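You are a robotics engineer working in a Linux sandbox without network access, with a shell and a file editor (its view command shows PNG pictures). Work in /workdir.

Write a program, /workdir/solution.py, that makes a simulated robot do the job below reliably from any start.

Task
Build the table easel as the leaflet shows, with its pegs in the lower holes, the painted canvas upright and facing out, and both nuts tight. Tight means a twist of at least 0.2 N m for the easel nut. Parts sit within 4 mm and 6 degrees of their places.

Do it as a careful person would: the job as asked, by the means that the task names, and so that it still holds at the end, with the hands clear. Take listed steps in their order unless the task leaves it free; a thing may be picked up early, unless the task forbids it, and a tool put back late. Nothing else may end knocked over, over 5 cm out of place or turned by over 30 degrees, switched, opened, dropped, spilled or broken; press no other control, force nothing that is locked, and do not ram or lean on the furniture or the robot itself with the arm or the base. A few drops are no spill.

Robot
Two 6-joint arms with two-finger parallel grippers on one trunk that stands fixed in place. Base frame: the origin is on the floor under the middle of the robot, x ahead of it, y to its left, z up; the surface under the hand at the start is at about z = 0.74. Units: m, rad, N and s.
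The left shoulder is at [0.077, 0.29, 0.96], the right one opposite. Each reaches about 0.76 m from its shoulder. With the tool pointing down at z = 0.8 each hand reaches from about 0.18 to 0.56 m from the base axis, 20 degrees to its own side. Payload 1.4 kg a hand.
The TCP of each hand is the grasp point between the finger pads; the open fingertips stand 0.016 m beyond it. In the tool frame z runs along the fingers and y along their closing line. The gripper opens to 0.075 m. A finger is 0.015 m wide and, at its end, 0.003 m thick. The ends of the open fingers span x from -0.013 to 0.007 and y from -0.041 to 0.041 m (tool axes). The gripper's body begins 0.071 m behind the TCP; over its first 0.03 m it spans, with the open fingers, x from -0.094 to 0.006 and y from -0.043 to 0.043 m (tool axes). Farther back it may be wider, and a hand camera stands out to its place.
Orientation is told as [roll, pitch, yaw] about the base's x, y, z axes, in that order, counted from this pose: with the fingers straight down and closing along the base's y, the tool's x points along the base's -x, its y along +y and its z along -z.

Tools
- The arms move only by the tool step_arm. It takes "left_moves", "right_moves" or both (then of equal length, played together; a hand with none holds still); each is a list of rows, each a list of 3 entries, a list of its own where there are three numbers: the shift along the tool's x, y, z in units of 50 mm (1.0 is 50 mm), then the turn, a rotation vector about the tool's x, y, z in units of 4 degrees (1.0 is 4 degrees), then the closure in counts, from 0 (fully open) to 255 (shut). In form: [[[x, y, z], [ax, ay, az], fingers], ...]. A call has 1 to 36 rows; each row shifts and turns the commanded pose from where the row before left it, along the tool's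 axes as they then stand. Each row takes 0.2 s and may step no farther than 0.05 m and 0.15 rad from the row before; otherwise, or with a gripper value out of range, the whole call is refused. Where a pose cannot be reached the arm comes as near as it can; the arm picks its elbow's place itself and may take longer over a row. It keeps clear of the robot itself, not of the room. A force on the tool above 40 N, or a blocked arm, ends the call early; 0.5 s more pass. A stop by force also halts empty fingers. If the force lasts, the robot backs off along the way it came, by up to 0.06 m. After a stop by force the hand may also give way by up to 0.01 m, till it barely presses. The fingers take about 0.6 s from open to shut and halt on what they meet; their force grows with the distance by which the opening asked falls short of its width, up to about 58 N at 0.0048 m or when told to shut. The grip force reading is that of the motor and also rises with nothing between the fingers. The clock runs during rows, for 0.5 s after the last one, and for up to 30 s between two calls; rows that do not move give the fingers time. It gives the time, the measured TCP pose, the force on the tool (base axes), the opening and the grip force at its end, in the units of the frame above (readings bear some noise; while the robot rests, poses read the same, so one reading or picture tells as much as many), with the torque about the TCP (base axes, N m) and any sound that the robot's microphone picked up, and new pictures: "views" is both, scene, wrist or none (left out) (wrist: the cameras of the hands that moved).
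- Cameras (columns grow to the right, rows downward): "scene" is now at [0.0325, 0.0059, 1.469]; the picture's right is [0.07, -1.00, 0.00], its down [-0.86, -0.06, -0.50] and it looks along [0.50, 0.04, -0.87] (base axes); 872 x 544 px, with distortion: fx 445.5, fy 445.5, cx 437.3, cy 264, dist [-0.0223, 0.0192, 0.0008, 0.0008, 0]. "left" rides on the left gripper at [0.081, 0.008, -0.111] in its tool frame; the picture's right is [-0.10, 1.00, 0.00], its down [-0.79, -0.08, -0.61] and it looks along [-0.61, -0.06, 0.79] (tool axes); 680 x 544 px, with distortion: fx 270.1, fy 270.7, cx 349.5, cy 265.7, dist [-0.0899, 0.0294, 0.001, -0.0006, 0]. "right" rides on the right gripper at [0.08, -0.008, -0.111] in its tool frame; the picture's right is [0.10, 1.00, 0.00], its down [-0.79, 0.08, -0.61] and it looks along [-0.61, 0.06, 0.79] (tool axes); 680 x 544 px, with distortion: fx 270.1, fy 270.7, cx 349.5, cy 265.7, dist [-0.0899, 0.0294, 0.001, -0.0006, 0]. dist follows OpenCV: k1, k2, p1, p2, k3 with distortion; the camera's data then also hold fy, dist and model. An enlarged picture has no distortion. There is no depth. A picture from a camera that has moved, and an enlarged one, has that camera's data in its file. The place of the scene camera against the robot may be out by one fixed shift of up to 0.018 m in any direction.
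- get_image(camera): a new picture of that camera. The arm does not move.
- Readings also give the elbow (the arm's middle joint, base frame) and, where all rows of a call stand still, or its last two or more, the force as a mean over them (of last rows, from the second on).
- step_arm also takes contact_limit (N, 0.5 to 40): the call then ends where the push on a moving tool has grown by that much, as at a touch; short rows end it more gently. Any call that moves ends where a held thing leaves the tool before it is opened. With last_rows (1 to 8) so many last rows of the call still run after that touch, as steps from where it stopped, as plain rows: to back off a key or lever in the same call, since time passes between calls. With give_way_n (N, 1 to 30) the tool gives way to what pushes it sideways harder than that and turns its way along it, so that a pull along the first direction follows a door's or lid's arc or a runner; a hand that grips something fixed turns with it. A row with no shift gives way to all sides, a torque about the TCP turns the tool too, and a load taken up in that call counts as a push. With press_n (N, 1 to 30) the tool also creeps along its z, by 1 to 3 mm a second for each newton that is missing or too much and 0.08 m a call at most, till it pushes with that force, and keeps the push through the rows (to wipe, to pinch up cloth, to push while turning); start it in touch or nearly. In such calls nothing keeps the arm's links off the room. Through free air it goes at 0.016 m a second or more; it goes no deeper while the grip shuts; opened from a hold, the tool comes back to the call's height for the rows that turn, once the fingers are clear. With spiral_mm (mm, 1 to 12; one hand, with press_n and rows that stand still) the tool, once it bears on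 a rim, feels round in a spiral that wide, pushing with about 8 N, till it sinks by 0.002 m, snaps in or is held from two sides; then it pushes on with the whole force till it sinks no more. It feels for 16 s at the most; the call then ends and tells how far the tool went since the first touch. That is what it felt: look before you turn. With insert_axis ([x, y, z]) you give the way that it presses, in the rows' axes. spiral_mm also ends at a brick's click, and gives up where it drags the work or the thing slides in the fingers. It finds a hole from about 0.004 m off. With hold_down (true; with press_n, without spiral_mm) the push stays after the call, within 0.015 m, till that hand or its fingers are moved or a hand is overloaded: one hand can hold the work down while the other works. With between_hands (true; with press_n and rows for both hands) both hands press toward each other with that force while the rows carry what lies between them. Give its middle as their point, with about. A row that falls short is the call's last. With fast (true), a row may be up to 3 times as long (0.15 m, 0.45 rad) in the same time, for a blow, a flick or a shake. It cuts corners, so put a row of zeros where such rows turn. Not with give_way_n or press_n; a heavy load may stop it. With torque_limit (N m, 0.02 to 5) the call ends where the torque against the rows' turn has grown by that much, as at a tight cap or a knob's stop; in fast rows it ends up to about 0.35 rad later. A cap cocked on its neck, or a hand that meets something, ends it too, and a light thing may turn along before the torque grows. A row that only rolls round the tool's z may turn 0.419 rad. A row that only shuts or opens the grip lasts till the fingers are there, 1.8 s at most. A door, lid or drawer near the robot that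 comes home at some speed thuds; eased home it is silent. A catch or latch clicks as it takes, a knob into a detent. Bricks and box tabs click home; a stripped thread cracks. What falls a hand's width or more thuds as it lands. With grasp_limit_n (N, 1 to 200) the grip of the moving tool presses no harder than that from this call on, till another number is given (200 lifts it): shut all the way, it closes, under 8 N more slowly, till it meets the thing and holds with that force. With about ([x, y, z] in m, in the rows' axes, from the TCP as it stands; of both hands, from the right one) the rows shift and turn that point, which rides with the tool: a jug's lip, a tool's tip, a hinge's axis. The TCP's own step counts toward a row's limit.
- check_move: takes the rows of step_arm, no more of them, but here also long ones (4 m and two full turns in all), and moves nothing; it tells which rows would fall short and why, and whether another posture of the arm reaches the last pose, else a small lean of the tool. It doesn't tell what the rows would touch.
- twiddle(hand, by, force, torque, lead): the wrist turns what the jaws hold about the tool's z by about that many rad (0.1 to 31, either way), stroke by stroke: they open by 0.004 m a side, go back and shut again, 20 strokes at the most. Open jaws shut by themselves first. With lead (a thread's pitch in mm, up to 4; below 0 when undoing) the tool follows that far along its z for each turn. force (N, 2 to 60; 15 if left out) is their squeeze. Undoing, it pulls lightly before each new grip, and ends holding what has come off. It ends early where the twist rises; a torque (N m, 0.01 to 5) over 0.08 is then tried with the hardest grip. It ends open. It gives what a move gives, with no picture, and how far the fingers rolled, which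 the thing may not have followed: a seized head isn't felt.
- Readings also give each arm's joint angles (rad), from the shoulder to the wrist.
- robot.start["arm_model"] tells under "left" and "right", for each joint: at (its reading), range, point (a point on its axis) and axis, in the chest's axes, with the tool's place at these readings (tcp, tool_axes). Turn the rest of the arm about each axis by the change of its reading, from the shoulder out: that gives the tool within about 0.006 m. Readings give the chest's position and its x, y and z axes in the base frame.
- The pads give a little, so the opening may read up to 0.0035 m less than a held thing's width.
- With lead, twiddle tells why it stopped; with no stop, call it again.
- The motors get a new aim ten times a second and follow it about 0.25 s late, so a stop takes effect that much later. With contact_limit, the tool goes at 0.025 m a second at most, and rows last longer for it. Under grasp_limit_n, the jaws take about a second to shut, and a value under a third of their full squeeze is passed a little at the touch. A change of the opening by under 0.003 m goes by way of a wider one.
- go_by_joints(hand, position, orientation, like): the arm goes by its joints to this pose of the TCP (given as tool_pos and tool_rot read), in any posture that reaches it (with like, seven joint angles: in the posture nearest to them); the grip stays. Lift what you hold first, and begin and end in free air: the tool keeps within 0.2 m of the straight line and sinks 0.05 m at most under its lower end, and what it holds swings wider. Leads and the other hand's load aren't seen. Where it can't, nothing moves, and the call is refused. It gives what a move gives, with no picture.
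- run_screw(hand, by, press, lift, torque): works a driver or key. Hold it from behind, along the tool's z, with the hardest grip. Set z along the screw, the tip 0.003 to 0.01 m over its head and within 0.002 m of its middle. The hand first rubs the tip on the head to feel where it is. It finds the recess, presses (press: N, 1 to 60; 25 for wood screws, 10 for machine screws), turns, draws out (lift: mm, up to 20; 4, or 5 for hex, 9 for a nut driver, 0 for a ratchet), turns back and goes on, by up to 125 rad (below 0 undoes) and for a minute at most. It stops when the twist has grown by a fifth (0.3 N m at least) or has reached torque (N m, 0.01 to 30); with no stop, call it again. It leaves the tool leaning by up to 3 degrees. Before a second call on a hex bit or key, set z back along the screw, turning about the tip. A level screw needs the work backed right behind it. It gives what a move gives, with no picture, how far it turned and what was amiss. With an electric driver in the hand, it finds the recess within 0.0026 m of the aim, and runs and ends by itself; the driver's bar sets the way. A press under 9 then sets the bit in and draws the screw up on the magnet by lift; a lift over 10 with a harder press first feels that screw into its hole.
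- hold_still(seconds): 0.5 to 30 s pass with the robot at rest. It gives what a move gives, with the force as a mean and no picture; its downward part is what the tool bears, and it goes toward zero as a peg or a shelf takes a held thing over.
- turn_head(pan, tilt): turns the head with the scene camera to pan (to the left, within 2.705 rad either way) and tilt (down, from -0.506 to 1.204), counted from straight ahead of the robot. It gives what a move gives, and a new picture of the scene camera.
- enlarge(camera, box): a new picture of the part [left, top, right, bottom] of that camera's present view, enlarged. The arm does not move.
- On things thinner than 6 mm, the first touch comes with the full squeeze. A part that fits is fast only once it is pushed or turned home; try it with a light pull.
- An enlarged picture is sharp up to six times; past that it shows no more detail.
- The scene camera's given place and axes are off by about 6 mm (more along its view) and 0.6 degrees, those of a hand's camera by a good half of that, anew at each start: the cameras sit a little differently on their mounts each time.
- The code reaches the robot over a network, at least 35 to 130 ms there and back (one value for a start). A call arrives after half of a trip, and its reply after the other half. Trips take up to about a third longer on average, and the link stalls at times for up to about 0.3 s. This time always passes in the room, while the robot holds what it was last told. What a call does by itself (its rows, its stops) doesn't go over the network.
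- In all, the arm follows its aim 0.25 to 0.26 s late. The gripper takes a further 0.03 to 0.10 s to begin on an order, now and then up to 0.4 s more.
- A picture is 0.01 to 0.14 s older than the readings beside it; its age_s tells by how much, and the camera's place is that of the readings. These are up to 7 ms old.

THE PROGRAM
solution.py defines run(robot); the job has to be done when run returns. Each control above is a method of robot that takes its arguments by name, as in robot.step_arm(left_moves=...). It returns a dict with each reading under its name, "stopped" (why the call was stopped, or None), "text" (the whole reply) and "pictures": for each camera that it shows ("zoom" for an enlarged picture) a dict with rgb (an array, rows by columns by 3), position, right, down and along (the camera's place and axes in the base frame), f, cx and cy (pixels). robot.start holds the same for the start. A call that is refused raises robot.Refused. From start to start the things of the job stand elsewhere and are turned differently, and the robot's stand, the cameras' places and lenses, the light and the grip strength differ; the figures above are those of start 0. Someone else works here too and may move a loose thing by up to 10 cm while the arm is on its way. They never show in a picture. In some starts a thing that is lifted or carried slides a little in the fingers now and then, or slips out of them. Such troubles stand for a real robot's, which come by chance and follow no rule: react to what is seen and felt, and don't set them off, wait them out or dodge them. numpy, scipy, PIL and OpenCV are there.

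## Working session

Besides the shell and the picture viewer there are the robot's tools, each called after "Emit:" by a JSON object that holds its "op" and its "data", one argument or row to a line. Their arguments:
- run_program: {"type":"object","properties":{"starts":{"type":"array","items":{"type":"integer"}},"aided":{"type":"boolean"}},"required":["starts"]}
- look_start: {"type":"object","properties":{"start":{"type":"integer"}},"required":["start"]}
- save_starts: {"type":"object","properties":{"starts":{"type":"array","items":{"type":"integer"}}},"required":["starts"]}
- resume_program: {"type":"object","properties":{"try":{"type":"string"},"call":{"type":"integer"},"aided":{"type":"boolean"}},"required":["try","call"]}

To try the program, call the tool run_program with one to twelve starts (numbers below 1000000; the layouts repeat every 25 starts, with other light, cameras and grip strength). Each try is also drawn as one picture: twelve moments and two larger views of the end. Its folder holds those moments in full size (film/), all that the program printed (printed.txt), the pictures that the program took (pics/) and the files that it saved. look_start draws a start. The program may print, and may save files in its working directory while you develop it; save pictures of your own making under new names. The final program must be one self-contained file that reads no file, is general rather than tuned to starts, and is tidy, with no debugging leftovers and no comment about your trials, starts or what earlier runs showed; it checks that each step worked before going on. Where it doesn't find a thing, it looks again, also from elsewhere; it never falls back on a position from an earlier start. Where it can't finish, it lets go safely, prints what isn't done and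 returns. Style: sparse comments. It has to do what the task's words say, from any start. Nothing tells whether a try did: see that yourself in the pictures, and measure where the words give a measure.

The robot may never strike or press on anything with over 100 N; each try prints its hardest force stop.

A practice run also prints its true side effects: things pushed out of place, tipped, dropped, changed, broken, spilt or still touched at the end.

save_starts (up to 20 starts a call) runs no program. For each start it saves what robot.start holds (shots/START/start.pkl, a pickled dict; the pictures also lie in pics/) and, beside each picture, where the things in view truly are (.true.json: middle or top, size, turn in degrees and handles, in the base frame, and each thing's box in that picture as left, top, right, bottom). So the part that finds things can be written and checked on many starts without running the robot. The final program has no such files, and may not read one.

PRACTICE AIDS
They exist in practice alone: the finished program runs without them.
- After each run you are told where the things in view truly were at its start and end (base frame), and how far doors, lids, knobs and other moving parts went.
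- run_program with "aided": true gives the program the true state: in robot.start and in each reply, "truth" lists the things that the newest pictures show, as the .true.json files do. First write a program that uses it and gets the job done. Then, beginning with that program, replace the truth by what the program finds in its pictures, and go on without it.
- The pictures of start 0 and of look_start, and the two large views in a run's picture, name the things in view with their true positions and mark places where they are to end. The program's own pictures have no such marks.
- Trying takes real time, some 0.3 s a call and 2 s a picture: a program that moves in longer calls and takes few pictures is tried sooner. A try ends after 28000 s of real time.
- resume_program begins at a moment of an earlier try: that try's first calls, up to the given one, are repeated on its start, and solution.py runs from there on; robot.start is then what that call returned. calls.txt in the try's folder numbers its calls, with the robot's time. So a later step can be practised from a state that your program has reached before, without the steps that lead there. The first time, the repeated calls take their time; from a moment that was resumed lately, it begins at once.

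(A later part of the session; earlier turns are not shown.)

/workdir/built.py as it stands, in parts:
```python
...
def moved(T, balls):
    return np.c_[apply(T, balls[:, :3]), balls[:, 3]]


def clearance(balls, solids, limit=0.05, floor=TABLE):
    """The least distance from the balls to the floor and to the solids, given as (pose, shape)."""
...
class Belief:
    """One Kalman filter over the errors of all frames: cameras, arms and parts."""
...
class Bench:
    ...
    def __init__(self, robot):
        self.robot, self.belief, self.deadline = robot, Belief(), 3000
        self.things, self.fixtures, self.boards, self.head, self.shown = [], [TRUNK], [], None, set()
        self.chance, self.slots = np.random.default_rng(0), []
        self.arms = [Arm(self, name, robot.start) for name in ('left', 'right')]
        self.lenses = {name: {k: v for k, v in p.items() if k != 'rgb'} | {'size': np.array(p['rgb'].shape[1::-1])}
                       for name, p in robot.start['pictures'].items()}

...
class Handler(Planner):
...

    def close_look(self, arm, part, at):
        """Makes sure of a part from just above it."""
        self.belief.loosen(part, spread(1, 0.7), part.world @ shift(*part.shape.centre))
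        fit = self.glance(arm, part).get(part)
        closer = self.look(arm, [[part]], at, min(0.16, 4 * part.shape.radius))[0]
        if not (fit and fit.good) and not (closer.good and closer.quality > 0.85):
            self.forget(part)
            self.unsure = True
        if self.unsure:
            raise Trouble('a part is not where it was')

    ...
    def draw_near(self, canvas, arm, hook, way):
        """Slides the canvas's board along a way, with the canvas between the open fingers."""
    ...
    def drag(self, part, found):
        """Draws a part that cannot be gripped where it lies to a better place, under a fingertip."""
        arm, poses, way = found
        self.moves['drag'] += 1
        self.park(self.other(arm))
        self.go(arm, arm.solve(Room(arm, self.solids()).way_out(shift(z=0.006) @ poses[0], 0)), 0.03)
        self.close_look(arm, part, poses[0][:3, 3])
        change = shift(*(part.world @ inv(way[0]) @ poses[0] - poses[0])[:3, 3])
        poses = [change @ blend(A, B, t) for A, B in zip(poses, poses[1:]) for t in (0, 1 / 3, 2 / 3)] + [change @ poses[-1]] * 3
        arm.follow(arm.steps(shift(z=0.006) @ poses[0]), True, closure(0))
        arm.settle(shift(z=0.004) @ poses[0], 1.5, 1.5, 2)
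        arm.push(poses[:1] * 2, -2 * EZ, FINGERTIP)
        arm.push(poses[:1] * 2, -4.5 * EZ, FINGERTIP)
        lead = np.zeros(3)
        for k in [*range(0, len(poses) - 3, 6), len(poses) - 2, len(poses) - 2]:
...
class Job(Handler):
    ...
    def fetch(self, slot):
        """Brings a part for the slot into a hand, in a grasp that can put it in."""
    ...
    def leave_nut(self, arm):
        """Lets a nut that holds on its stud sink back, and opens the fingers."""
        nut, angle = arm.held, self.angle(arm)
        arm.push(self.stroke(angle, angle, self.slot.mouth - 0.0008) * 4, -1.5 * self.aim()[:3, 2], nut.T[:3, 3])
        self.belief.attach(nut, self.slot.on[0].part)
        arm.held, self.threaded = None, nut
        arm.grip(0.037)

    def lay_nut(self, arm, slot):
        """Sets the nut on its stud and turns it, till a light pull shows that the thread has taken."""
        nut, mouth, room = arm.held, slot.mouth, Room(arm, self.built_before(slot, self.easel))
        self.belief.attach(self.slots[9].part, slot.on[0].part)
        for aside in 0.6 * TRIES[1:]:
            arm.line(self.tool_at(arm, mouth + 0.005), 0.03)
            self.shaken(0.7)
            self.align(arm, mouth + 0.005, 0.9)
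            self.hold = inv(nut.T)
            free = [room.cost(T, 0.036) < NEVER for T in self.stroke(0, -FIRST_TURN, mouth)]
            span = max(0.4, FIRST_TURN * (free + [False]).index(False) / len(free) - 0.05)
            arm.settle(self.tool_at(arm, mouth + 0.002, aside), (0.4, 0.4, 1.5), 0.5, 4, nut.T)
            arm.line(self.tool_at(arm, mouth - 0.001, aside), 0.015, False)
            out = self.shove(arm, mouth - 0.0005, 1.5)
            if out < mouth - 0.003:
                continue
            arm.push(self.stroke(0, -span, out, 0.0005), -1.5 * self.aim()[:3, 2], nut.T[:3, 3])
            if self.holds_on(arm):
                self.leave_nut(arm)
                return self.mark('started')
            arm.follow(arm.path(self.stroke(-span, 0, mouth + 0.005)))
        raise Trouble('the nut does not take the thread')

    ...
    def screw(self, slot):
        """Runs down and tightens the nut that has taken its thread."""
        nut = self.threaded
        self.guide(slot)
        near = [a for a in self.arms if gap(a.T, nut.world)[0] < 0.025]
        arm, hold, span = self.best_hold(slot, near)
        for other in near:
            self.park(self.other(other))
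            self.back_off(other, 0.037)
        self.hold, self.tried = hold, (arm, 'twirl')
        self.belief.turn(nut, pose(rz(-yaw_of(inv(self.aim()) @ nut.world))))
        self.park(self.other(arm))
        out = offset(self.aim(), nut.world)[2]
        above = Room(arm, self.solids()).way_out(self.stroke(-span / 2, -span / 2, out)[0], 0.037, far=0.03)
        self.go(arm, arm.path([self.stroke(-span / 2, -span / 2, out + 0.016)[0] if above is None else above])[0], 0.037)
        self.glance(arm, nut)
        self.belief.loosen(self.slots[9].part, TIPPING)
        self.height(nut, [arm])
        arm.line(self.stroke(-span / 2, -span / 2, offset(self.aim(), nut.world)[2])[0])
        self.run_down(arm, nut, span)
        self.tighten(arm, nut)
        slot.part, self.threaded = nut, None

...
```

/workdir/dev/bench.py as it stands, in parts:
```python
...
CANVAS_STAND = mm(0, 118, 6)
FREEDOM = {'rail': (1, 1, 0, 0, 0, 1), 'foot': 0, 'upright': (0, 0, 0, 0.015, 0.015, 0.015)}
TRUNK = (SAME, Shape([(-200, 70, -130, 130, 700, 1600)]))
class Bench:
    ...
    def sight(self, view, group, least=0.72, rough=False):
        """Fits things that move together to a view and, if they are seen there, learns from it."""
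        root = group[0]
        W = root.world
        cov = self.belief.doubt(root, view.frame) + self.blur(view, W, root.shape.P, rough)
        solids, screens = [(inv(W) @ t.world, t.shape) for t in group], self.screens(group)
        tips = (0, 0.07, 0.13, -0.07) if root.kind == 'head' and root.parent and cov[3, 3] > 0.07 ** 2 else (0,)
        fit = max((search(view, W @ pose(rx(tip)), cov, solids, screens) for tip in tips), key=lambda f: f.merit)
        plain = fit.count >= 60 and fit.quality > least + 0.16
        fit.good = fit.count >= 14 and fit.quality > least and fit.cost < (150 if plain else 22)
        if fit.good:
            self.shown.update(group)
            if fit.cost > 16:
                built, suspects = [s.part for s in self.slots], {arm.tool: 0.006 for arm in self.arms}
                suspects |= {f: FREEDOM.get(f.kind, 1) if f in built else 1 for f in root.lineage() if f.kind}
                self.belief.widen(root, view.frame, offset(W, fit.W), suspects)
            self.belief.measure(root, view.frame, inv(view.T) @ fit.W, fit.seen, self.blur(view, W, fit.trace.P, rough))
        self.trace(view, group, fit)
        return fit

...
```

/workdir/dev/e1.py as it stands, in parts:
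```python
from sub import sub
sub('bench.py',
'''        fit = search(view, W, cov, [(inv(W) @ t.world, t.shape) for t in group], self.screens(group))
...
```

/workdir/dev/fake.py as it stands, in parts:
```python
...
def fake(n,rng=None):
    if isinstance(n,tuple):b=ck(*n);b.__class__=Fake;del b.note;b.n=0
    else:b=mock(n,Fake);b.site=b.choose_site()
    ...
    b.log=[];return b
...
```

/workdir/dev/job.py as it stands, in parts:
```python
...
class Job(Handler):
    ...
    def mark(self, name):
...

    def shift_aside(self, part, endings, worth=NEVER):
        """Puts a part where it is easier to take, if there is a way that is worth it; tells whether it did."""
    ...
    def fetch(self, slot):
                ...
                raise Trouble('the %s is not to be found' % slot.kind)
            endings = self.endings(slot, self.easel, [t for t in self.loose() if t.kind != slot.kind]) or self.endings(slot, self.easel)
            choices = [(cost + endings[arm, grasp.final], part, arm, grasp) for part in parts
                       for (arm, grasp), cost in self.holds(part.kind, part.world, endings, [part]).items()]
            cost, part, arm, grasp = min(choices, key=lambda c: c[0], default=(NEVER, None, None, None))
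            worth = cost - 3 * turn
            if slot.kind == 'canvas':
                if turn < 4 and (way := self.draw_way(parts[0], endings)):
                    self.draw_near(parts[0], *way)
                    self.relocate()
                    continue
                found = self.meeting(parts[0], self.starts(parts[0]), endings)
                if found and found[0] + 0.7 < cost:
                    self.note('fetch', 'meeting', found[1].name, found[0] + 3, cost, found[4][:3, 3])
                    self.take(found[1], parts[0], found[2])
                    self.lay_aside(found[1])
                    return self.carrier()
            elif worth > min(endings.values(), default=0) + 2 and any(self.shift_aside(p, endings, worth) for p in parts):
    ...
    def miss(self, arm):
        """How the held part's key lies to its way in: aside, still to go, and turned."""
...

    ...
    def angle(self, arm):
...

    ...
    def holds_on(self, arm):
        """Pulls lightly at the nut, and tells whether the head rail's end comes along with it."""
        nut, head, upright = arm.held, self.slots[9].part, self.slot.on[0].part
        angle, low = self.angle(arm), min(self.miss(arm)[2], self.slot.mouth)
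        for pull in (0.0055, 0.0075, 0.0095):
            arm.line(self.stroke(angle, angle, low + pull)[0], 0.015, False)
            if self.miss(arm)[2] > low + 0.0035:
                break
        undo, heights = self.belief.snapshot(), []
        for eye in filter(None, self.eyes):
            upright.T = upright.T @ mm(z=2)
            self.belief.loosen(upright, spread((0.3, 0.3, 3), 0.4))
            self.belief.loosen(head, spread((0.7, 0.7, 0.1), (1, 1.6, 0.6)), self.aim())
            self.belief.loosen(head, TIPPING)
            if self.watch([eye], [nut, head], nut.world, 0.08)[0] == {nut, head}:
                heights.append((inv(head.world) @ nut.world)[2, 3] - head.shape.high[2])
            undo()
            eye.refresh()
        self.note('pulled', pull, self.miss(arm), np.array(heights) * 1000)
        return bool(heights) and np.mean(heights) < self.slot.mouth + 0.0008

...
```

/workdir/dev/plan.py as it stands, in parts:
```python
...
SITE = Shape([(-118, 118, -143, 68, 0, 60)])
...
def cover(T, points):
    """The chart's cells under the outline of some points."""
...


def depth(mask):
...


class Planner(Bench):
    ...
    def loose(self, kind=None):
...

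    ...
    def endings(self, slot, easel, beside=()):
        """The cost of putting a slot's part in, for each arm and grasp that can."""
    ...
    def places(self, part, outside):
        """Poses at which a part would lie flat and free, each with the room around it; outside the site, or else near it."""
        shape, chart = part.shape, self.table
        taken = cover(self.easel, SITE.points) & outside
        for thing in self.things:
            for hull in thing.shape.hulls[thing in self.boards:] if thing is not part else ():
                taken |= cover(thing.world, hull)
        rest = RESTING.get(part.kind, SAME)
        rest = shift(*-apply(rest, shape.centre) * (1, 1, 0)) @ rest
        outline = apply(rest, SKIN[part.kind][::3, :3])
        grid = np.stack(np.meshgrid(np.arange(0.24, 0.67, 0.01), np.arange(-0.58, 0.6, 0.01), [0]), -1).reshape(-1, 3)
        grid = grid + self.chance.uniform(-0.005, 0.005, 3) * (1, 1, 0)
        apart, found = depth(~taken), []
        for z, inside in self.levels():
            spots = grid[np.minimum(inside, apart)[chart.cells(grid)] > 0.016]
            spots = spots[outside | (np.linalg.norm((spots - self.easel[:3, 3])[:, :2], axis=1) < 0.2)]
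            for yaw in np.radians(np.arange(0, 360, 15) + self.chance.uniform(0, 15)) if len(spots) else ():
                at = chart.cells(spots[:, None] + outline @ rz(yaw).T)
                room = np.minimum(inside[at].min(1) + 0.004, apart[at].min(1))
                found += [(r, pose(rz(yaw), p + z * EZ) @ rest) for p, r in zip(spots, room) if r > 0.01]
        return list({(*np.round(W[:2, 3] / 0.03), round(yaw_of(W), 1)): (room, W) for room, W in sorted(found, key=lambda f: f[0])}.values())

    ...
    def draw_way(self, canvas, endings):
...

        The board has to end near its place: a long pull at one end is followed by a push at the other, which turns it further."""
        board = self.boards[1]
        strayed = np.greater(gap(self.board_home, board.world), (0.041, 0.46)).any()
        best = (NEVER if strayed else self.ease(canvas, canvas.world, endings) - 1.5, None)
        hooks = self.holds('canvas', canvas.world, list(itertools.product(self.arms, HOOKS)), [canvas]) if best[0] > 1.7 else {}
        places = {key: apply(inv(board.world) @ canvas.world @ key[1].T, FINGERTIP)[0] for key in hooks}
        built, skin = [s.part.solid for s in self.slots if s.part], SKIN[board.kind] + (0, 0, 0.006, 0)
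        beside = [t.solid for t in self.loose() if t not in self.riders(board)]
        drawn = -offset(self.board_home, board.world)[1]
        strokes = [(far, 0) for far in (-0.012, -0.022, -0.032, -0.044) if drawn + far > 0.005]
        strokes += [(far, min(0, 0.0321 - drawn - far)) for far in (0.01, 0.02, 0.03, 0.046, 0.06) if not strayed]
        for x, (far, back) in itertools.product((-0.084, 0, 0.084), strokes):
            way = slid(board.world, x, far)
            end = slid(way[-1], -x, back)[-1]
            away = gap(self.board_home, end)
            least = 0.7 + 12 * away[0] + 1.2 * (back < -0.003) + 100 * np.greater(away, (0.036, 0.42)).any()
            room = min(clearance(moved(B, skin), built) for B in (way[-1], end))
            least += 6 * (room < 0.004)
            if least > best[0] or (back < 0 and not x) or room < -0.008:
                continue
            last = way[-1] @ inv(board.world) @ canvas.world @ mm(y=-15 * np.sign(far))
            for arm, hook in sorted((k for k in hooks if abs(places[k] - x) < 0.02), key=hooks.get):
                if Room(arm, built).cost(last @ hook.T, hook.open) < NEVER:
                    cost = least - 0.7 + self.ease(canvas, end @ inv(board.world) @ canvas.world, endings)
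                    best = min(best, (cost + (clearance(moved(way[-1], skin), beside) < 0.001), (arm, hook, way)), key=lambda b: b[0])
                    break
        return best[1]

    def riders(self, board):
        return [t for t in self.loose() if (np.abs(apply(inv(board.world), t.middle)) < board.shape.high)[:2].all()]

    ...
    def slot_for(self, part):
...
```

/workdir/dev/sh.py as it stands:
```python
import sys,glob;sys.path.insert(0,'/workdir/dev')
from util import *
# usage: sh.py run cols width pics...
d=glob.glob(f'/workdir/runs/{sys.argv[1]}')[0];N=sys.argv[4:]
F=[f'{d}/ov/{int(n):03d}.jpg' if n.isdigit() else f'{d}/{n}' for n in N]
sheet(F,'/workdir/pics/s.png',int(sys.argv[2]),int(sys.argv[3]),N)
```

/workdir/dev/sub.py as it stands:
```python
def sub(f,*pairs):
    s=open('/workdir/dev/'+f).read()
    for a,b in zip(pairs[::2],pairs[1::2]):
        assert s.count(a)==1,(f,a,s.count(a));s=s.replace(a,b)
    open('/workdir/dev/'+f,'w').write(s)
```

```bash
cd /workdir/dev; export OMP_NUM_THREADS=1 OPENBLAS_NUM_THREADS=1; python - <<'E'
from sub import sub
sub('bench.py',"FREEDOM = {'rail': (1, 1, 0, 0, 0, 1), 'foot': 0, 'upright': (0, 0, 0, 0.015, 0.015, 0.015)}",
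"FREEDOM = dict.fromkeys(('rail', 'canvas board', 'upright board'), (1, 1, 0, 0, 0, 1)) | {'foot': 0, 'upright': (0, 0, 0, 0.015, 0.015, 0.015)}",
"built, suspects = [s.part for s in self.slots], {","built, suspects = [s.part for s in self.slots] + self.boards, {")
sub('job.py',"angle, low = self.angle(arm), min(self.miss(arm)[2], self.slot.mouth)","angle, low = self.angle(arm), np.clip(self.miss(arm)[2], self.slot.mouth - 0.001, self.slot.mouth)",
"""                    self.draw_near(parts[0], *way)
""","""                    for thing in self.in_way(way[2]):
                        self.shift_aside(thing, self.endings(self.slot_for(thing), self.easel))
                    self.draw_near(parts[0], *way)
""")
sub('plan.py',"""    def riders(self, board):""","""    def in_way(self, way):
        \"\"\"The loose parts that the canvas's board would push along.\"\"\"
        board = self.boards[1]
        return [t for t in self.loose() if t not in self.riders(board)
                and clearance(moved(t.world, SKIN[t.kind]), [(B @ mm(z=2), board.shape) for B in way[2:]], floor=0) < 0.003]

    def riders(self, board):""",
"""        taken = cover(self.easel, SITE.points) & outside
""","""        taken = cover(self.easel, SITE.points) & outside
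        if self.loose('canvas'):
            board = self.boards[1]
            taken |= cover(board.world @ mm(y=-65), board.shape.points) & (depth(~cover(board.world, board.shape.points)) > 0.012)
""",
"        beside = [t.solid for t in self.loose() if t not in self.riders(board)]\n","",
"(clearance(moved(way[-1], skin), beside) < 0.001)","len(self.in_way(way))")
E
grep -n "canvas board" ../runs/043_start224/all.txt | awk '{c=$0; sub(/.* c/,"",c); if (c+0>12) print}' | cut -c1-130 | head -5; awk '$1>=97 && $1<=100 || $1>=182 && $1<=184' ../runs/043_start209/all.txt | cut -c1-120; grep -n "def widen" -A16 belief.py; p=$(awk '$1==99 || $1==100' ../runs/043_start209/all.txt | awk '$3=="pic"{print $4}' | uniq | tr '\n' ' '); q=$(awk '$1>=1010 && $1<=1011' ../runs/043_start215/all.txt | awk '$3=="pic"{print $4}' | uniq | tr '\n' ' '); python sh.py 043_start209 2 560 $p; cp ../pics/s.png ../pics/s1.png; python sh.py 043_start215 2 560 $q; awk '$1>=1010 && $1<=1011' ../runs/043_start215/all.txt | grep nut| cut -c1-120
```

```text
299:206 372s   pic 51 canvas board OK n108 q0.77 c17.3 [-0.6 -1.3 2.4|-0.5 1.6 0.0]
397:275 478s   pic 75 canvas board OK n107 q0.83 c17.6 [0.3 2.1 2.9|-0.0 1.6 -0.1]
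99 235s   pic 22 upright board OK n16 q1.00 c0.2 [-0.0 -0.1 -0.7|-0.1 0.1 -0.0]
99 235s   pic 22 canvas board OK n54 q0.85 c3.6 [3.2 -0.7 -0.3|-0.5 0.1 -0.0]
99 235s   pic 22 canvas OK n139 q0.99 c2.6 [0.4 -0.9 0.1|-0.1 0.0 -0.2]
99 235s   pic 22 foot OK n165 q0.94 c2.2 [-0.0 -0.5 -0.2|-0.0 0.1 0.0]
100 235s TROUBLE a part is not where it was
100 235s MARK trouble 12:25:52 cpu 46 rss 237
100 235s MARK recovered 12:25:53 cpu 46 rss 237
183 368s   pic 44 upright board BAD n9 q1.00 c0.1 [0.3 -0.0 -0.5|-0.1 0.0 -0.0]
183 368s   pic 44 canvas board OK n79 q0.90 c3.8 [2.7 -1.6 2.8|-0.1 0.2 -0.1]
183 368s   pic 44 canvas OK n142 q1.00 c3.2 [1.1 -0.2 0.3|0.2 -0.1 -0.2]
183 368s   pic 44 rail OK n23 q1.00 c0.8 [-0.4 0.6 -0.5|-0.2 0.1 -0.0]
183 368s   pic 44 foot OK n79 q0.98 c1.2 [-0.4 0.4 -0.2|0.0 -0.0 -0.0]
184 368s TROUBLE a part is not where it was
184 368s MARK trouble 12:29:27 cpu 69 rss 284
64:    def widen(self, frame, base, surprise, suspects):
65-        """Adds the doubt that lets each suspect frame account, up to its limits, for a surprise in how frame lies to base."""
66-        A = self.rates(frame, base)
67-        for suspect, limit in suspects.items():
68-            s = self.slots[suspect]
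69-            B = A[:, s] @ self.P[s, s]
70-            step = B.T @ np.linalg.solve(B @ A[:, s].T + spread(0.1, 0.1), surprise)
71-            step *= np.minimum(1, np.divide(limit, np.abs(step).max() + 1e-9))
72-            self.P[s, s] += np.outer(step, step)
73-
74-    def fade(self, frame, keep, cov):
75-        """Forgets the share 1 - keep of each of a frame's errors, in favour of cov."""
76-        s = self.slots[frame]
77-        self.P[s] *= keep[:, None]
78-        self.P[:, s] *= keep
79-        self.P[s, s] += cov * np.sqrt(np.outer(1 - keep ** 2, 1 - keep ** 2))
80-
1010 1632s   pic 250 nut BAD n49 q0.69 c13.2 [3.0 1.5 -4.4|1.3 1.7 -0.2]
1011 1632s   pic 251 nut BAD n169 q0.40 c15.0 [3.1 -0.6 -5.4|-0.2 -1.1 -0.1]
```

View /workdir/pics/s1.png

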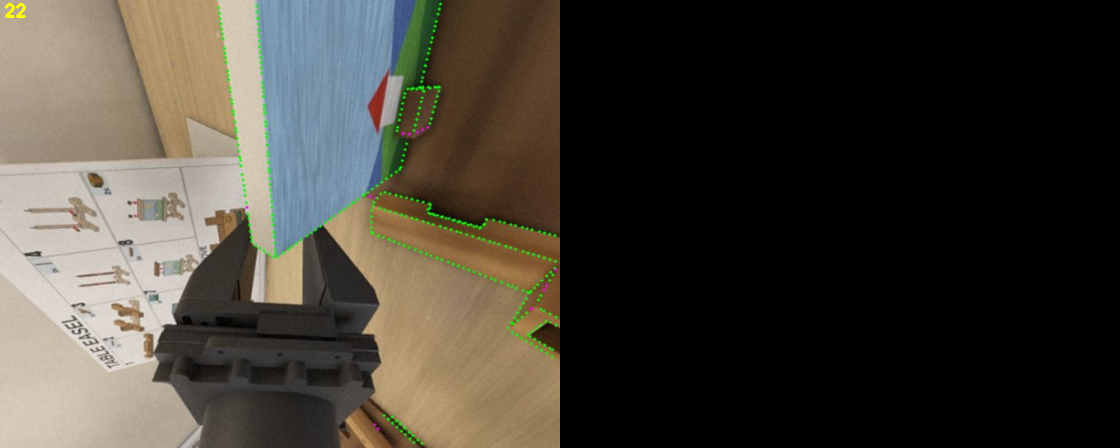

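View /workdir/pics/s.png

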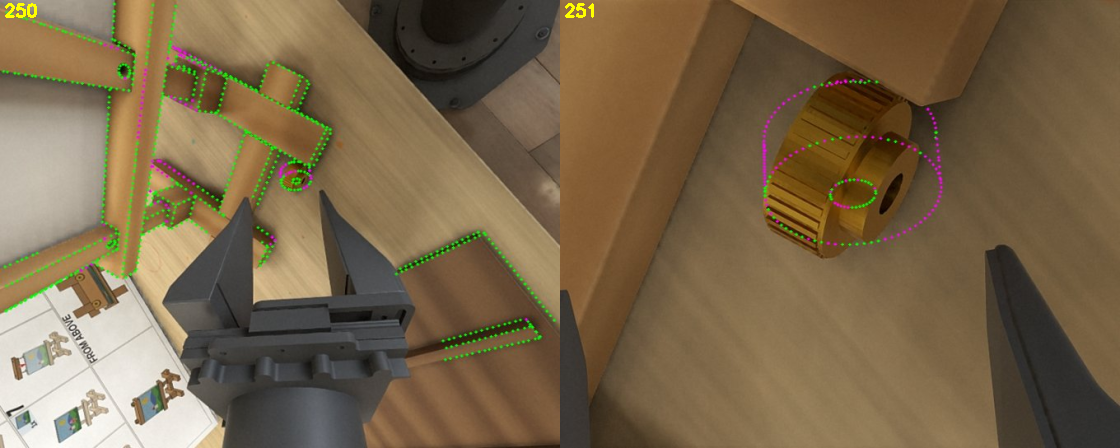

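```bash
cd /workdir/dev; export OMP_NUM_THREADS=1 OPENBLAS_NUM_THREADS=1; python - <<'E'
from sub import sub
sub('handle.py','''    def close_look(self, arm, part, at):
        """Makes sure of a part from just above it."""''','''    def close_look(self, arm, part, at, may_hide=False):
        """Makes sure of a part from just above it."""''',
"""        if not (fit and fit.good) and not (closer.good and closer.quality > 0.85):
""","""        hidden = may_hide and not (fit and fit.count > 25) and closer.count < 40
        if not (hidden or fit and fit.good or closer.good and closer.quality > 0.85):
""","self.close_look(arm, part, poses[0][:3, 3])","self.close_look(arm, part, poses[0][:3, 3], True)")
sub('job.py',"""                self.leave_nut(arm)
                return self.mark('started')
""","""                return self.leave_nut(arm)
""","""        nut = self.threaded
""","""        nut = self.threaded
        self.mark('started')
""")
sub('bench.py',"Belief(), 3000","Belief(), 4200")
E
cat > t3.py <<'E'
import sys;sys.argv=['x','[]']
from fake import *
b=fake(('043_start200',433));t=time.time();s=b.slots[8];b.fetch(s);print(b.log,[t.middle for t in b.loose('nut')],time.time()-t)
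E
(timeout 100 python t3.py > /tmp/f1.txt 2>&1 &); python build.py; grep -n "note(\|mark(\|trace(\|#dev" ../built.py; grep -n "\.rgb\|\.prior\|\.force\b\|def __init__.*rows" ../built.py; grep -n "^ *#" ../built.py; grep -n "prior" vision.py find.py; grep -n "#dev" *.py | grep -v build.py
```

```text
twice [] unused []
unused def __len__
unused in __init__ {'rows'}
unused def lay_rail
unused in lay_foot {'slot'}
unused def lay_peg
unused in lay_canvas {'slot'}
unused def lay_nut
attr rgb
attr prior
attr force
3054 lines 153 wide
1303:        floor[3:, 3:] += 0.00011 ** 2 * np.linalg.inv(np.trace(extent) * np.eye(3) - extent)
604:        self.rgb = rgb
749:        self.prior, self.cov, self.seen = prior, cov, np.zeros((6, 6))
1063:        self.force, self.angles = np.array(reply[self.name + '_wrist_force']), list(reply[self.name + '_joint angles'])
19:# Poses and the arms' kinematics
179:# Solids
339:# The parts, in mm
364:# The arms as balls
450:# What is known of where things are
579:# Fitting edges to pictures
847:# Finding loose parts
983:# Moving an arm
1240:# The workplace
1411:# Planning
1471:# By an end, with one finger in the notch or the hole: for a bar that lies across, far out.
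1662:# Spots to draw a part by, and from each the ways to a fingertip that hooks over an edge or rests on the top.
1996:# Handling parts
1998:# How deep (mm) the canvas is in its stand, and how far (degrees) it leans: half as far as would jam it.
2219:            # Wider than a peg: the fingertips have the chocks beside it.
2383:# The job
vision.py:167:    """Moves a frame, expected at prior with covariance cov, till the edges of its solids lie on edges in the view."""
vision.py:169:    def __init__(self, view, prior, cov, solids, others=(), reaches=(10, 6, 4, 3), start=None):
vision.py:170:        info, W = np.linalg.inv(cov), prior if start is None else start
vision.py:171:        self.prior, self.cov, self.seen = prior, cov, np.zeros((6, 6))
vision.py:183:                W = W @ nudge(np.linalg.solve(self.seen + info, J.T @ (w * r) - info @ offset(prior, W)))
vision.py:189:        self.cost = offset(prior, W) @ info @ offset(prior, W)
vision.py:241:def carry(trace, target, prior, cov):
vision.py:243:    info, W = np.linalg.inv(cov), prior
vision.py:248:        W = W @ nudge(np.linalg.solve(w * J.T @ J + info, w * J.T @ (target - trace.u).T.ravel() - info @ offset(prior, W)))
vision.py:252:def search(view, prior, cov, solids, others=(), keep=3):
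vision.py:254:    trace = Trace(view, prior, [(prior @ T, shape) for T, shape in solids], others, 8.)
vision.py:256:        return Fit(view, prior, cov, solids, others, (3,))
vision.py:260:        return Fit(view, prior, cov, solids, others, (6, 4, 3))
vision.py:265:    starts = [carry(trace, target, prior, cov) for target in slide(trace, min(160, 3 * doubt), turns, keep)]
vision.py:266:    return max((Fit(view, prior, cov, solids, others, (10, 7, 4, 3), W) for W in starts + [prior]), key=lambda f: f.merit)
handle.py:283:        before = part.T  #dev
```

```bash
cat /tmp/f1.txt | tail -40; cd /workdir/dev; cat build.py; ls; grep -n "class Job" -A60 /workdir/built.py | head -150
```

```text
import re,ast,sys
FILES='kin geom parts body belief vision find arm bench plan handle job'.split()
TITLES=dict(kin='Poses and the arms\' kinematics',geom='Solids',parts='The parts, in mm',body='The arms as balls',belief='What is known of where things are',
 vision='Fitting edges to pictures',find='Finding loose parts',arm='Moving an arm',bench='The workplace',plan='Planning',handle='Handling parts',job='The job')
out=[];imports=set()
for f in FILES:
    s=open(f'/workdir/dev/{f}.py').read();L=[]
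    s=re.sub(r'    def (note|mark|trace)\(self[^\n]*\n        pass\n\n','',s)
    for l in s.split('\n'):
        if re.match(r'(from \w+ import \*)',l):continue
        if re.match(r'(import|from) ',l):imports.add(l);continue
        if re.match(r'\s+self\.(note|mark|trace)\(',l):continue
        if l.endswith('#dev'):continue
        L.append(l)
    s='\n'.join(L).strip('\n')
    out.append('# '+TITLES[f]+'\n'+('\n\n' if re.match('def |class ',s) else '\n')+s+'\n')
std=sorted(i for i in imports if i.split()[1] in('math','copy','heapq','itertools','collections','contextlib','functools'))
rest=sorted(imports-set(std),key=lambda i:(i.startswith('from'),i))
head='''"""Builds the table easel.

The parts' edges are fitted to the pictures, and one Kalman filter keeps track of the parts, the cameras and the arms' errors.
Each part is fetched in a grasp that can put it in, lined up by sight, felt into place and looked at once it is let go."""
'''
src=head+'\n'.join(std)+'\n\n'+'\n'.join(rest)+'\n\n\n'+'\n\n'.join(out)
tree=ast.parse(src)
open(sys.argv[1] if len(sys.argv)>1 else '/workdir/built.py','w').write(src)
# unused names
words=re.findall(r'\w+',src)
import collections;C=collections.Counter(words)
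tops=collections.Counter()
for n in tree.body:
    if isinstance(n,(ast.FunctionDef,ast.ClassDef)):tops[n.name]+=1
    if isinstance(n,ast.Assign):
        for t in ast.walk(n.targets[0]):
            if isinstance(t,ast.Name):tops[t.id]+=1
print('twice',[k for k,v in tops.items() if v>1],'unused',[k for k in tops if C[k]<2])
for n in ast.walk(tree):
    if isinstance(n,ast.FunctionDef):
        if C[n.name]<2:print('unused def',n.name)
        st={t.id for t in ast.walk(n) if isinstance(t,ast.Name) and isinstance(t.ctx,ast.Store)}|{a.arg for a in n.args.args};ld={t.id for t in ast.walk(n) if isinstance(t,ast.Name) and isinstance(t.ctx,ast.Load)}
        if st-ld-{'_','self'}:print('unused in',n.name,st-ld-{'_','self'})
    if isinstance(n,ast.Attribute) and isinstance(n.ctx,ast.Store) and len(re.findall(r'\.%s\b'%n.attr,src))<2:print('attr',n.attr)
print(len(src.split('\n')),'lines',max(map(len,src.split('\n'))),'wide')
__pycache__
arm.py
belief.py
bench.py
body.py
build.py
ck.py
dg.sh
dims.py
dims2.py
e1.py
exp.py
explore.py
fake.py
find.py
geom.py
handle.py
harness.py
job.py
kin.py
mock.py
parts.py
plan.py
resume.txt
rp.py
sh.py
sub.py
t1.py
t117.py
t2.py
t3.py
truth.py
util.py
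vision.py
vision_old.py
2393:class Job(Handler):
2394-    """Builds the easel, slot by slot."""
2395-
2396-    pressing = slot = threaded = None
2397-    troubles = 0
2398-
2399-    def prepare(self):
2400-        for arm in self.arms:
2401-            T = self.parking(arm)
2402-            self.call('go_by_joints', hand=arm.name, position=T[:3, 3].tolist(), orientation=euler_of(T))
2403-            arm.command = ik(arm.side, T)
2404-        self.survey()
2405-        for arm in self.arms:
2406-            self.calibrate(arm)
2407-            self.park(arm)
2408-        self.hunt(('rail', 'foot', 'ledge'), 3)
2409-        self.site = self.choose_site()
2410-
2411-    def report(self, trouble):
2412-        print('Trouble: %s.' % trouble)
2413-
2414-    def shift_aside(self, part, endings, worth=NEVER):
2415-        """Puts a part where it is easier to take, if there is a way that is worth it; tells whether it did."""
2416-        starts = self.starts(part)
2417-        found = self.stopover(part, starts, endings)
2418-        if not found and part in self.blockers(self.easel):
2419-            found = self.stopover(part, starts, {(arm, grasp): grasp.cost for arm in self.arms for grasp in GRASPS[part.kind]})
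2420-        if found and found[0] < worth:
2421-            arm, grasp, W = found[1:]
2422-            self.take(arm, part, grasp)
2423-            self.put_down(arm, W)
2424-        elif worth == NEVER and len(starts) < 20 and (found := self.drag_way(part)):
2425-            self.drag(part, found)
2426-        else:
2427-            return False
2428-        return True
2429-
2430-    def lay_aside(self, arm):
2431-        """Puts the held part down for a new grasp; the canvas, which cannot be put down, goes to the other hand."""
2432-        part = arm.held
2433-        starts, endings = {(arm, self.present_grasp(arm)): 0}, self.endings(self.slot_for(part), self.easel)
2434-        found = (self.meeting if part.kind == 'canvas' else self.stopover)(part, starts, endings)
2435-        if part.kind == 'canvas' and not found:
2436-            found = self.meeting(part, starts, {(self.other(arm), grasp): 3 * grasp.cost for grasp in GRASPS['canvas']})
2437-        if found:
2438-            (self.hand_over if part.kind == 'canvas' else self.put_down)(arm, *found[3:])
2439-        return bool(found)
2440-
2441-    def make_room(self, slot):
2442-        """Clears the site, and brings near what will be out of reach once the easel stands; tells whether it moved a part."""
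2443-        blockers = [t for t in self.blockers(self.easel) if t.kind != slot.kind]
2444-        far = [t for t in self.loose() if t.kind not in ('canvas', slot.kind) and self.moves[t.kind] < 3
2445-               and not self.behind_canvas(t) and len(self.starts(t, None, 3, self.to_come(t))) < 3]
2446-        for part in blockers + far:
2447-            if self.moves[part.kind] < 7 and self.shift_aside(part, self.endings(self.slot_for(part), self.easel)):
2448-                self.moves[part.kind] += 1
2449-                return True
2450-        return False
2451-
2452-    def behind_canvas(self, part):
2453-        return part.kind in ('head', 'nut') and any(np.linalg.norm((part.middle - c.middle)[:2]) < 0.13 for c in self.loose('canvas'))
```

```bash
cd /workdir; grep -n "deadline\|NEVER\|Overtime\|^import\|^from\|^class \|^def run" built.py; tail -120 built.py
```

```text
5:import collections
6:import contextlib
7:import copy
8:import heapq
9:import itertools
10:import math
12:import cv2
13:import numpy as np
14:from scipy.spatial import ConvexHull
15:from scipy.spatial.distance import cdist
16:from vision import camera_pose
219:class Shape:
433:class Balls:
453:class Frame:
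482:class Belief:
590:class View:
631:class Outlook(View):
663:class Trace:
744:class Fit:
864:class Chart:
1001:class Trouble(Exception):
1005:class Refusal(Trouble):
1009:class Overtime(Exception):
1013:class JointError(Frame):
1029:class Arm:
1248:class Bench:
1252:        self.robot, self.belief, self.deadline = robot, Belief(), 4200
1267:        if reply.get('time_s', 0) > self.deadline:
1268:            raise Overtime('it has taken too long')
1415:NEVER = math.inf
1420:class Grasp:
1481:class Room:
1504:            return NEVER
1507:            return NEVER
1514:            if all(self.cost(shift(*way * far * k) @ T, opening, load, least) < NEVER for k, least in ((1, 0.0035), (0.6, 0.001), (0.3, 0.001))):
1596:class Slot:
1611:            return NEVER
1614:        if cost == NEVER or room.way_out(W @ T, opening, far=0.03) is None:
1615:            return NEVER
1623:class Thread(Slot):
1629:        fine = [all(room.cost(W @ mm(z=z) @ pose(rz(k * step)) @ T, opening, least=0.002) < NEVER for z in (12, 0)) for k in range(36)]
1638:        return 2 / (high - low) if high - low > 0.8 else NEVER
1706:class Planner(Bench):
1741:                if costs[key] < NEVER:
1752:            for k in np.flatnonzero((strain(arm.side, inv(arm.base.T) @ tools, 0.02) < NEVER) & (tools[:, 2, 2] < -0.2)):
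1755:                if cost < NEVER and room.way_out(T, grasp.open) is not None and self.lift(Room(arm, around), kind, W, grasp) is not None:
1766:            return next((up for up in [shift(z=0.042) @ T] if room.cost(up, grasp.width) < NEVER), None)
1768:            if all(room.cost(shift(*way * far) @ T, grasp.width, carried(kind, grasp.T), least) < NEVER
1782:        inside, best = self.levels()[0][1], (NEVER, None)
1824:        banned = np.where((np.arange(len(places)) < outside) | (not self.to_come(part)), 0, NEVER).astype(np.float32)
1830:        link[heights[:, None] + lowest < 0.0012] = NEVER
1833:        first, last = (np.array([costs.get(pair, NEVER) for pair in pairs], np.float32) for costs in (starts, endings))
1840:                    useful = np.flatnonzero(value < NEVER)
1841:                    onward = np.c_[link[:, useful] + value[useful], np.full(len(link), NEVER, np.float32)]
1842:                    there = link + (lying + (0 if hop else banned) + onward.min(1) + 1.5 / ((onward < NEVER).sum(1, dtype=np.float32) + 0.1))[:, None]
1847:                if cost == NEVER:
1856:                        link[leg] = NEVER
1873:                options += [(cost + strains[k], giver, first, last, poses[k]) for k in np.argsort(strains)[:12] if strains[k] < NEVER]
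1879:            if room.cost(W @ last.T, last.open) < NEVER and room.way_out(W @ last.T, last.open, far=0.06) is not None:
1887:        return min((cost + min(endings.get((arm, grasp.final), NEVER), 5) for (arm, grasp), cost in starts.items()), default=99)
1895:        best = (NEVER if strayed else self.ease(canvas, canvas.world, endings) - 1.5, None)
1913:                if Room(arm, built).cost(last @ hook.T, hook.open) < NEVER:
1968:                if costs[k] < NEVER and Room(arm, self.solids()).way_out(fingertip(arm, at + 0.006 * EZ, slants[k]), 0) is not None:
1975:            if cell in done or cost(arm, W, spot + hook, slants[k]) == NEVER:
2002:class Handler(Planner):
2208:        rise = next((z for z in np.arange(0, 0.004, 0.0005) if room.cost(shift(z=z) @ goal, grasp.open) < NEVER), None)
2393:class Job(Handler):
2414:    def shift_aside(self, part, endings, worth=NEVER):
2424:        elif worth == NEVER and len(starts) < 20 and (found := self.drag_way(part)):
2468:            cost, part, arm, grasp = min(choices, key=lambda c: c[0], default=(NEVER, None, None, None))
2565:            above = room.way_out(rise @ foot.world @ grasp.T, grasp.open) if costs[k] < NEVER else None
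2819:            free = [room.cost(T, 0.036) < NEVER for T in self.stroke(0, -FIRST_TURN, mouth)]
3036:        self.deadline = NEVER
3044:def run(robot):
        arm = self.carrier()
        if arm:
            if slot.on and self.slot is not slot:
                self.present(arm, slot)
            getattr(self, 'lay_' + slot.kind)(arm, slot)
        if self.threaded:
            self.screw(slot)
        elif slot.on:
            self.release(arm, slot)
        self.slot, self.tried, self.troubles = None, None, 0

    def withdraw(self, arm):
        """Draws the held part back out along its way in; a nut that has taken its thread stays."""
        out, miss = self.slot.shifts[0][:3, 3] @ self.slot.key[:3, 2], self.miss(arm)
        if miss[2] > out - 0.003 or np.abs(miss[:2]).max() > 0.03:
            return
        if self.slot.kind != 'nut':
            self.shove(arm, out, -0.5)
        elif miss[2] < self.slot.mouth + 0.005 and self.holds_on(arm):
            self.leave_nut(arm)
        else:
            arm.line(shift(*self.aim()[:3, 2] * 0.015) @ arm.T)

    def reaches(self, arm):
        """Whether the held part can go in as it lies in the fingers."""
        slot = self.slot_for(arm.held)
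        return all(arm.solve(self.easel @ slot.T @ s @ inv(arm.held.T), 0) is not None for s in slot.shifts + [SAME])

    def recover(self, again):
        """Frees both hands after a trouble. A part that has given trouble again is put down for a new grasp."""
        if self.tried:
            self.failures[self.tried] += 0.7
        for arm in self.arms:
            arm.grip(0, 200 if arm.held.kind == 'canvas' else 45) if arm.held else arm.anchor()
            if arm.held and not arm.holding():
                lost, arm.held, self.unsure = arm.held, None, True
                self.forget(lost)
        if (arm := self.carrier()) and self.slot:
            if not self.pressing:
                with contextlib.suppress(Trouble):
                    self.park(self.other(arm))
            self.withdraw(arm)
        arm, self.slot = self.carrier(), None
        self.unsteady()
        for idle in self.arms:
            if idle is not arm and self.room(idle).gap(idle.q, idle.opening) < 0.006:
                idle.grip(idle.opening + 0.012)
                self.back_off(idle, idle.opening)
        if self.slots[0].part:
            self.park(self.other(arm) if arm else self.arms[1])
            self.shaken(3)
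            self.relocate()
        if arm and (again or not self.reaches(arm)):
            self.lay_aside(arm)

    def build(self):
        if self.site is None:
            self.prepare()
        mend = False
        while slot := next((s for s in self.slots if s.part is None), None):
            try:
                if mend:
                    mend = False
                    self.recover(self.troubles % 2 == 0)
                self.fill(slot)
            except Trouble as trouble:
                self.report(trouble)
                self.troubles += 1
                mend = True
                if self.troubles > 7:
                    raise
        for arm in self.arms:
            self.park(arm)

    def astray(self):
        """The parts that a last look does not show in their places."""
        self.shaken()
        self.relocate()
        built = [s.part for s in self.slots]
        fits = self.look(None, [[part] for part in built], apply(self.easel, (0, 0, 0.12)), 0.42)
        return [part.kind for part, fit in zip(built, fits) if fit.count > 40 and fit.quality < 0.4]

    def set_down(self, arm):
        """Puts the held part wherever it can rest."""
        part = arm.held
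        places = [(0, self.boards[1].world @ CANVAS_STAND)] if part.kind == 'canvas' else self.places(part, True)
        for _, W in sorted(places, key=lambda p: -p[0]):
            if self.holds(part.kind, W, [(arm, self.present_grasp(arm))], [part]):
                return self.put_down(arm, W)

    def lower(self, arm):
        """Takes the held part straight down onto the table, till it touches, and lets go of it."""
        if arm.held.middle[0] < self.edge + 0.08:
            with contextlib.suppress(Trouble):
                self.go(arm, arm.solve(pose(DOWN, (0.42, 0.3 * arm.side, 1.02))))
        arm.anchor()
        path = [arm.solve(shift(z=-z) @ arm.T, -1) for z in np.arange(0.004, 0.3, 0.004)]
        arm.send(arm.aims(list(itertools.takewhile(lambda q: q is not None, path)) or [arm.q])[0], contact_limit=6)
        self.let_go(arm)

    def give_up(self):
        """Leaves nothing in the hands, and takes them away."""
        self.deadline = NEVER
        steps = [lambda arm: self.recover(False) if arm is self.arms[0] else None,
                 lambda arm: arm.held and not self.slot and self.set_down(arm), lambda arm: arm.held and self.lower(arm), self.park]
        for step, arm in itertools.product(steps, self.arms):
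                step(arm)


def run(robot):
    job = Job(robot)
    try:
        job.build()
        astray = job.astray()
    except Exception as trouble:
        job.give_up()
        print('Stopped, as %s. Not done: %s.' % (trouble, ', '.join(s.kind for s in job.slots if s.part is None) or 'the last look'))
    else:
        print('Not seen in place: %s.' % ', '.join(astray) if astray else 'The easel is built.')
```

```bash
cd /workdir/dev; grep -n "camera_pose" *.py | head; ls -la /tmp/f1.txt; ps aux | grep -c "t3.py"; cat t3.py | head -40; cat harness.py; sed -n 1248,1290p /workdir/built.py
```

```text
arm.py:5:from vision import camera_pose
arm.py:61:        mount = inv(read_pose(start, name)) @ camera_pose(start['pictures'][name])
bench.py:116:        self.head = self.belief.add(Frame(camera_pose(picture)), spread(9, 0.5))
dims.py:16:    return View(p,Frame(camera_pose(p)))
vision.py:4:def camera_pose(picture):
vision_old.py:4:def camera_pose(picture):
-rw-r--r-- 1 agent agent 165 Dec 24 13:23 /tmp/f1.txt
1
import sys;sys.argv=['x','[]']
from fake import *
b=fake(('043_start200',433));t=time.time();s=b.slots[8];b.fetch(s);print(b.log,[t.middle for t in b.loose('nut')],time.time()-t)
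import resource,pickle,glob,os,time,traceback,json
from job import *
import util
np.set_printoptions(precision=4,suppress=True,linewidth=190)
T0=time.time();LIMIT=[3330]
def fmt(w):
    if isinstance(w,np.ndarray) and w.shape==(6,): return '[%.1f %.1f %.1f|%.1f %.1f %.1f]'%(*(w[:3]*1e3),*np.degrees(w[3:]))
    if isinstance(w,(float,np.floating)): return '%.4g'%w
    return str(w)
class Dev(Job):
    def __init__(s,robot):
        s.n=0;s.t=0;s.pic=0;s.last=None;s.tr=[];super().__init__(robot)
    def note(s,*w,f='log.txt'):
        open(f,'a').write('%d %.0fs '%(s.n,s.t)+' '.join(map(fmt,w))+'\n')
        if f=='log.txt':s.note(*w,f='all.txt')
    def report(s,t):pass
    def call(s,control,**k):
        if time.time()-T0>LIMIT[0]:s.note('REAL TIME UP');raise KeyboardInterrupt
        r=super().call(control,**k);s.n+=1;s.t=r.get('time_s',s.t)
        if r.get('stopped'):s.note('STOPPED',control,r['stopped'])
        if 'left_tool_pos' in r:
            s.reply={k:v for k,v in r.items() if k!='pictures'}
            extra=[l for l in r['text'].split('\n') if any(w in l.lower() for w in('sound','click','thud','crack','heard'))]
            if extra:s.note('SOUND',extra)
            open('replies.txt','a').write(f'--- {s.n} {control}\n'+r['text']+'\n')
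        return r
    def trace(s,view,group,fit):
        if s.last is not view:s.pic+=1;s.tr=[];s.last=view
        s.tr.append(fit.trace);r=group[0]
        if fit.count:s.note('  pic',s.pic,'+'.join(t.kind for t in group[:2])+('..' if len(group)>2 else ''),'OK' if fit.good else 'BAD','n%d q%.2f c%.1f'%(fit.count,fit.quality,fit.cost),offset(fit.prior,fit.W),f='all.txt')
        os.makedirs('ov',exist_ok=True);im=util.overlay(view,s.tr)
        cv2.imwrite('ov/%03d.jpg'%s.pic,im[:,:,::-1],[1,85])
    def __getstate__(s):
        return {k:v for k,v in s.__dict__.items() if k not in('robot','last','tr')}|dict(last=None,tr=[])
    def mark(s,name):
        s.note('MARK',name,time.strftime('%H:%M:%S'),'cpu %.0f rss %d'%(time.process_time(),resource.getrusage(0).ru_maxrss/1024));c=s.__class__;s.__class__=Dev;pickle.dump(s,open('ck_%d.pkl'%s.n,'wb'));s.__class__=c
        open('/workdir/runs/marks.txt','a').write(json.dumps([os.getcwd(),s.n,s.t,name,s.arms[0].read.tolist(),s.arms[1].read.tolist()])+'\n')
        if name==s.stop:raise KeyboardInterrupt
def refresh(j):
    for o,n in zip(j.slots,easel_slots()):
        o.__class__=n.__class__;o.__dict__.update({k:v for k,v in n.__dict__.items() if k not in('part','on')})
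    for a in j.arms:a.angles=getattr(a,'angles',None) or j.reply[a.name+'_joint angles']
    for t in j.things:t.shape=SHAPES[t.kind]
    j.failures=collections.Counter();j.tried=None;j.moves=collections.Counter();j.deadline=3000
    j.shown=getattr(j,'shown',set());j.chance=getattr(j,'chance',None) or np.random.default_rng(0)
    j.board_home=getattr(j,'board_home',j.boards[1].world.copy())
    if isinstance(j.threaded,tuple):j.threaded=j.threaded[1]
def start(robot,cls=Dev,stop=None):
    if robot.start.get('time_s',1)==0: j=cls(robot)
    else:
        q=np.r_[read_joints(robot.start,'left'),read_joints(robot.start,'right')];st=os.getcwd().split('_start')[-1].split('_')[0]
        M=[m for m in map(json.loads,open('/workdir/runs/marks.txt')) if m[0].split('_start')[-1].split('_')[0]==st and os.path.exists(f'{m[0]}/ck_{m[1]}.pkl')]
        d,n=min(M[::-1],key=lambda m:np.abs(np.r_[m[4],m[5]]-q).max()+1e-4*abs(m[2]-robot.start.get('time_s',m[2])))[:2]
        j=pickle.load(open(f'{d}/ck_{n}.pkl','rb'));j.__class__=cls;j.robot=robot;refresh(j);j.note('RESUMED',d,n)
    j.stop=stop;t0=time.time()
    try:j.build();j.note('ASTRAY',j.astray())
    except KeyboardInterrupt:pass
    except Exception:
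        j.note(traceback.format_exc());print(traceback.format_exc()[-200:]);j.stop=None;j.mark('failed')
        try:j.give_up();j.note('GAVE UP')
        except KeyboardInterrupt:pass
    print('end',j.n,'%.0f s sim, %.0f s real'%(j.t,time.time()-t0))
    return j
class Bench:
    """The robot, its cameras and what is known of the things on the table."""

    def __init__(self, robot):
        self.robot, self.belief, self.deadline = robot, Belief(), 4200
        self.things, self.fixtures, self.boards, self.head, self.shown = [], [TRUNK], [], None, set()
        self.chance, self.slots = np.random.default_rng(0), []
        self.arms = [Arm(self, name, robot.start) for name in ('left', 'right')]
        self.lenses = {name: {k: v for k, v in p.items() if k != 'rgb'} | {'size': np.array(p['rgb'].shape[1::-1])}
                       for name, p in robot.start['pictures'].items()}

    def call(self, control, **arguments):
        try:
            reply = getattr(self.robot, control)(**arguments)
        except self.robot.Refused as refusal:
            raise Refusal(refusal)
        if 'left_tool_pos' in reply:
            for arm in self.arms:
                arm.take(reply)
        if reply.get('time_s', 0) > self.deadline:
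            raise Overtime('it has taken too long')
        return reply

    def other(self, arm):
        return self.arms[arm is self.arms[0]]

    def add(self, kind, T, cov):
        self.things.append(self.belief.add(Frame(T, None, kind), cov))
        return self.things[-1]

    def shoot(self, arm=None, at=None, zoom=1.):
        """A view from an arm's camera or the head's, enlarged around a point if there is one."""
        eye, name = (arm.camera, arm.name) if arm else (self.head, 'scene')
        if at is None:
            return View(self.call('get_image', camera=name)['pictures'][name], eye)
        x = apply(inv(eye.world), at)
        return View(self.enlarged(name, x[:2] / x[2], zoom), eye)

    def enlarged(self, name, slope, zoom):
        lens = self.lenses[name]
        r2, half = min(slope @ slope, 1.5), lens['size'] / zoom / 2
        u = slope * (1 + lens['dist'][0] * r2 + lens['dist'][1] * r2 * r2) * lens['f'] + (lens['cx'], lens['cy'])
        u = np.clip(u, half, lens['size'] - half)
```

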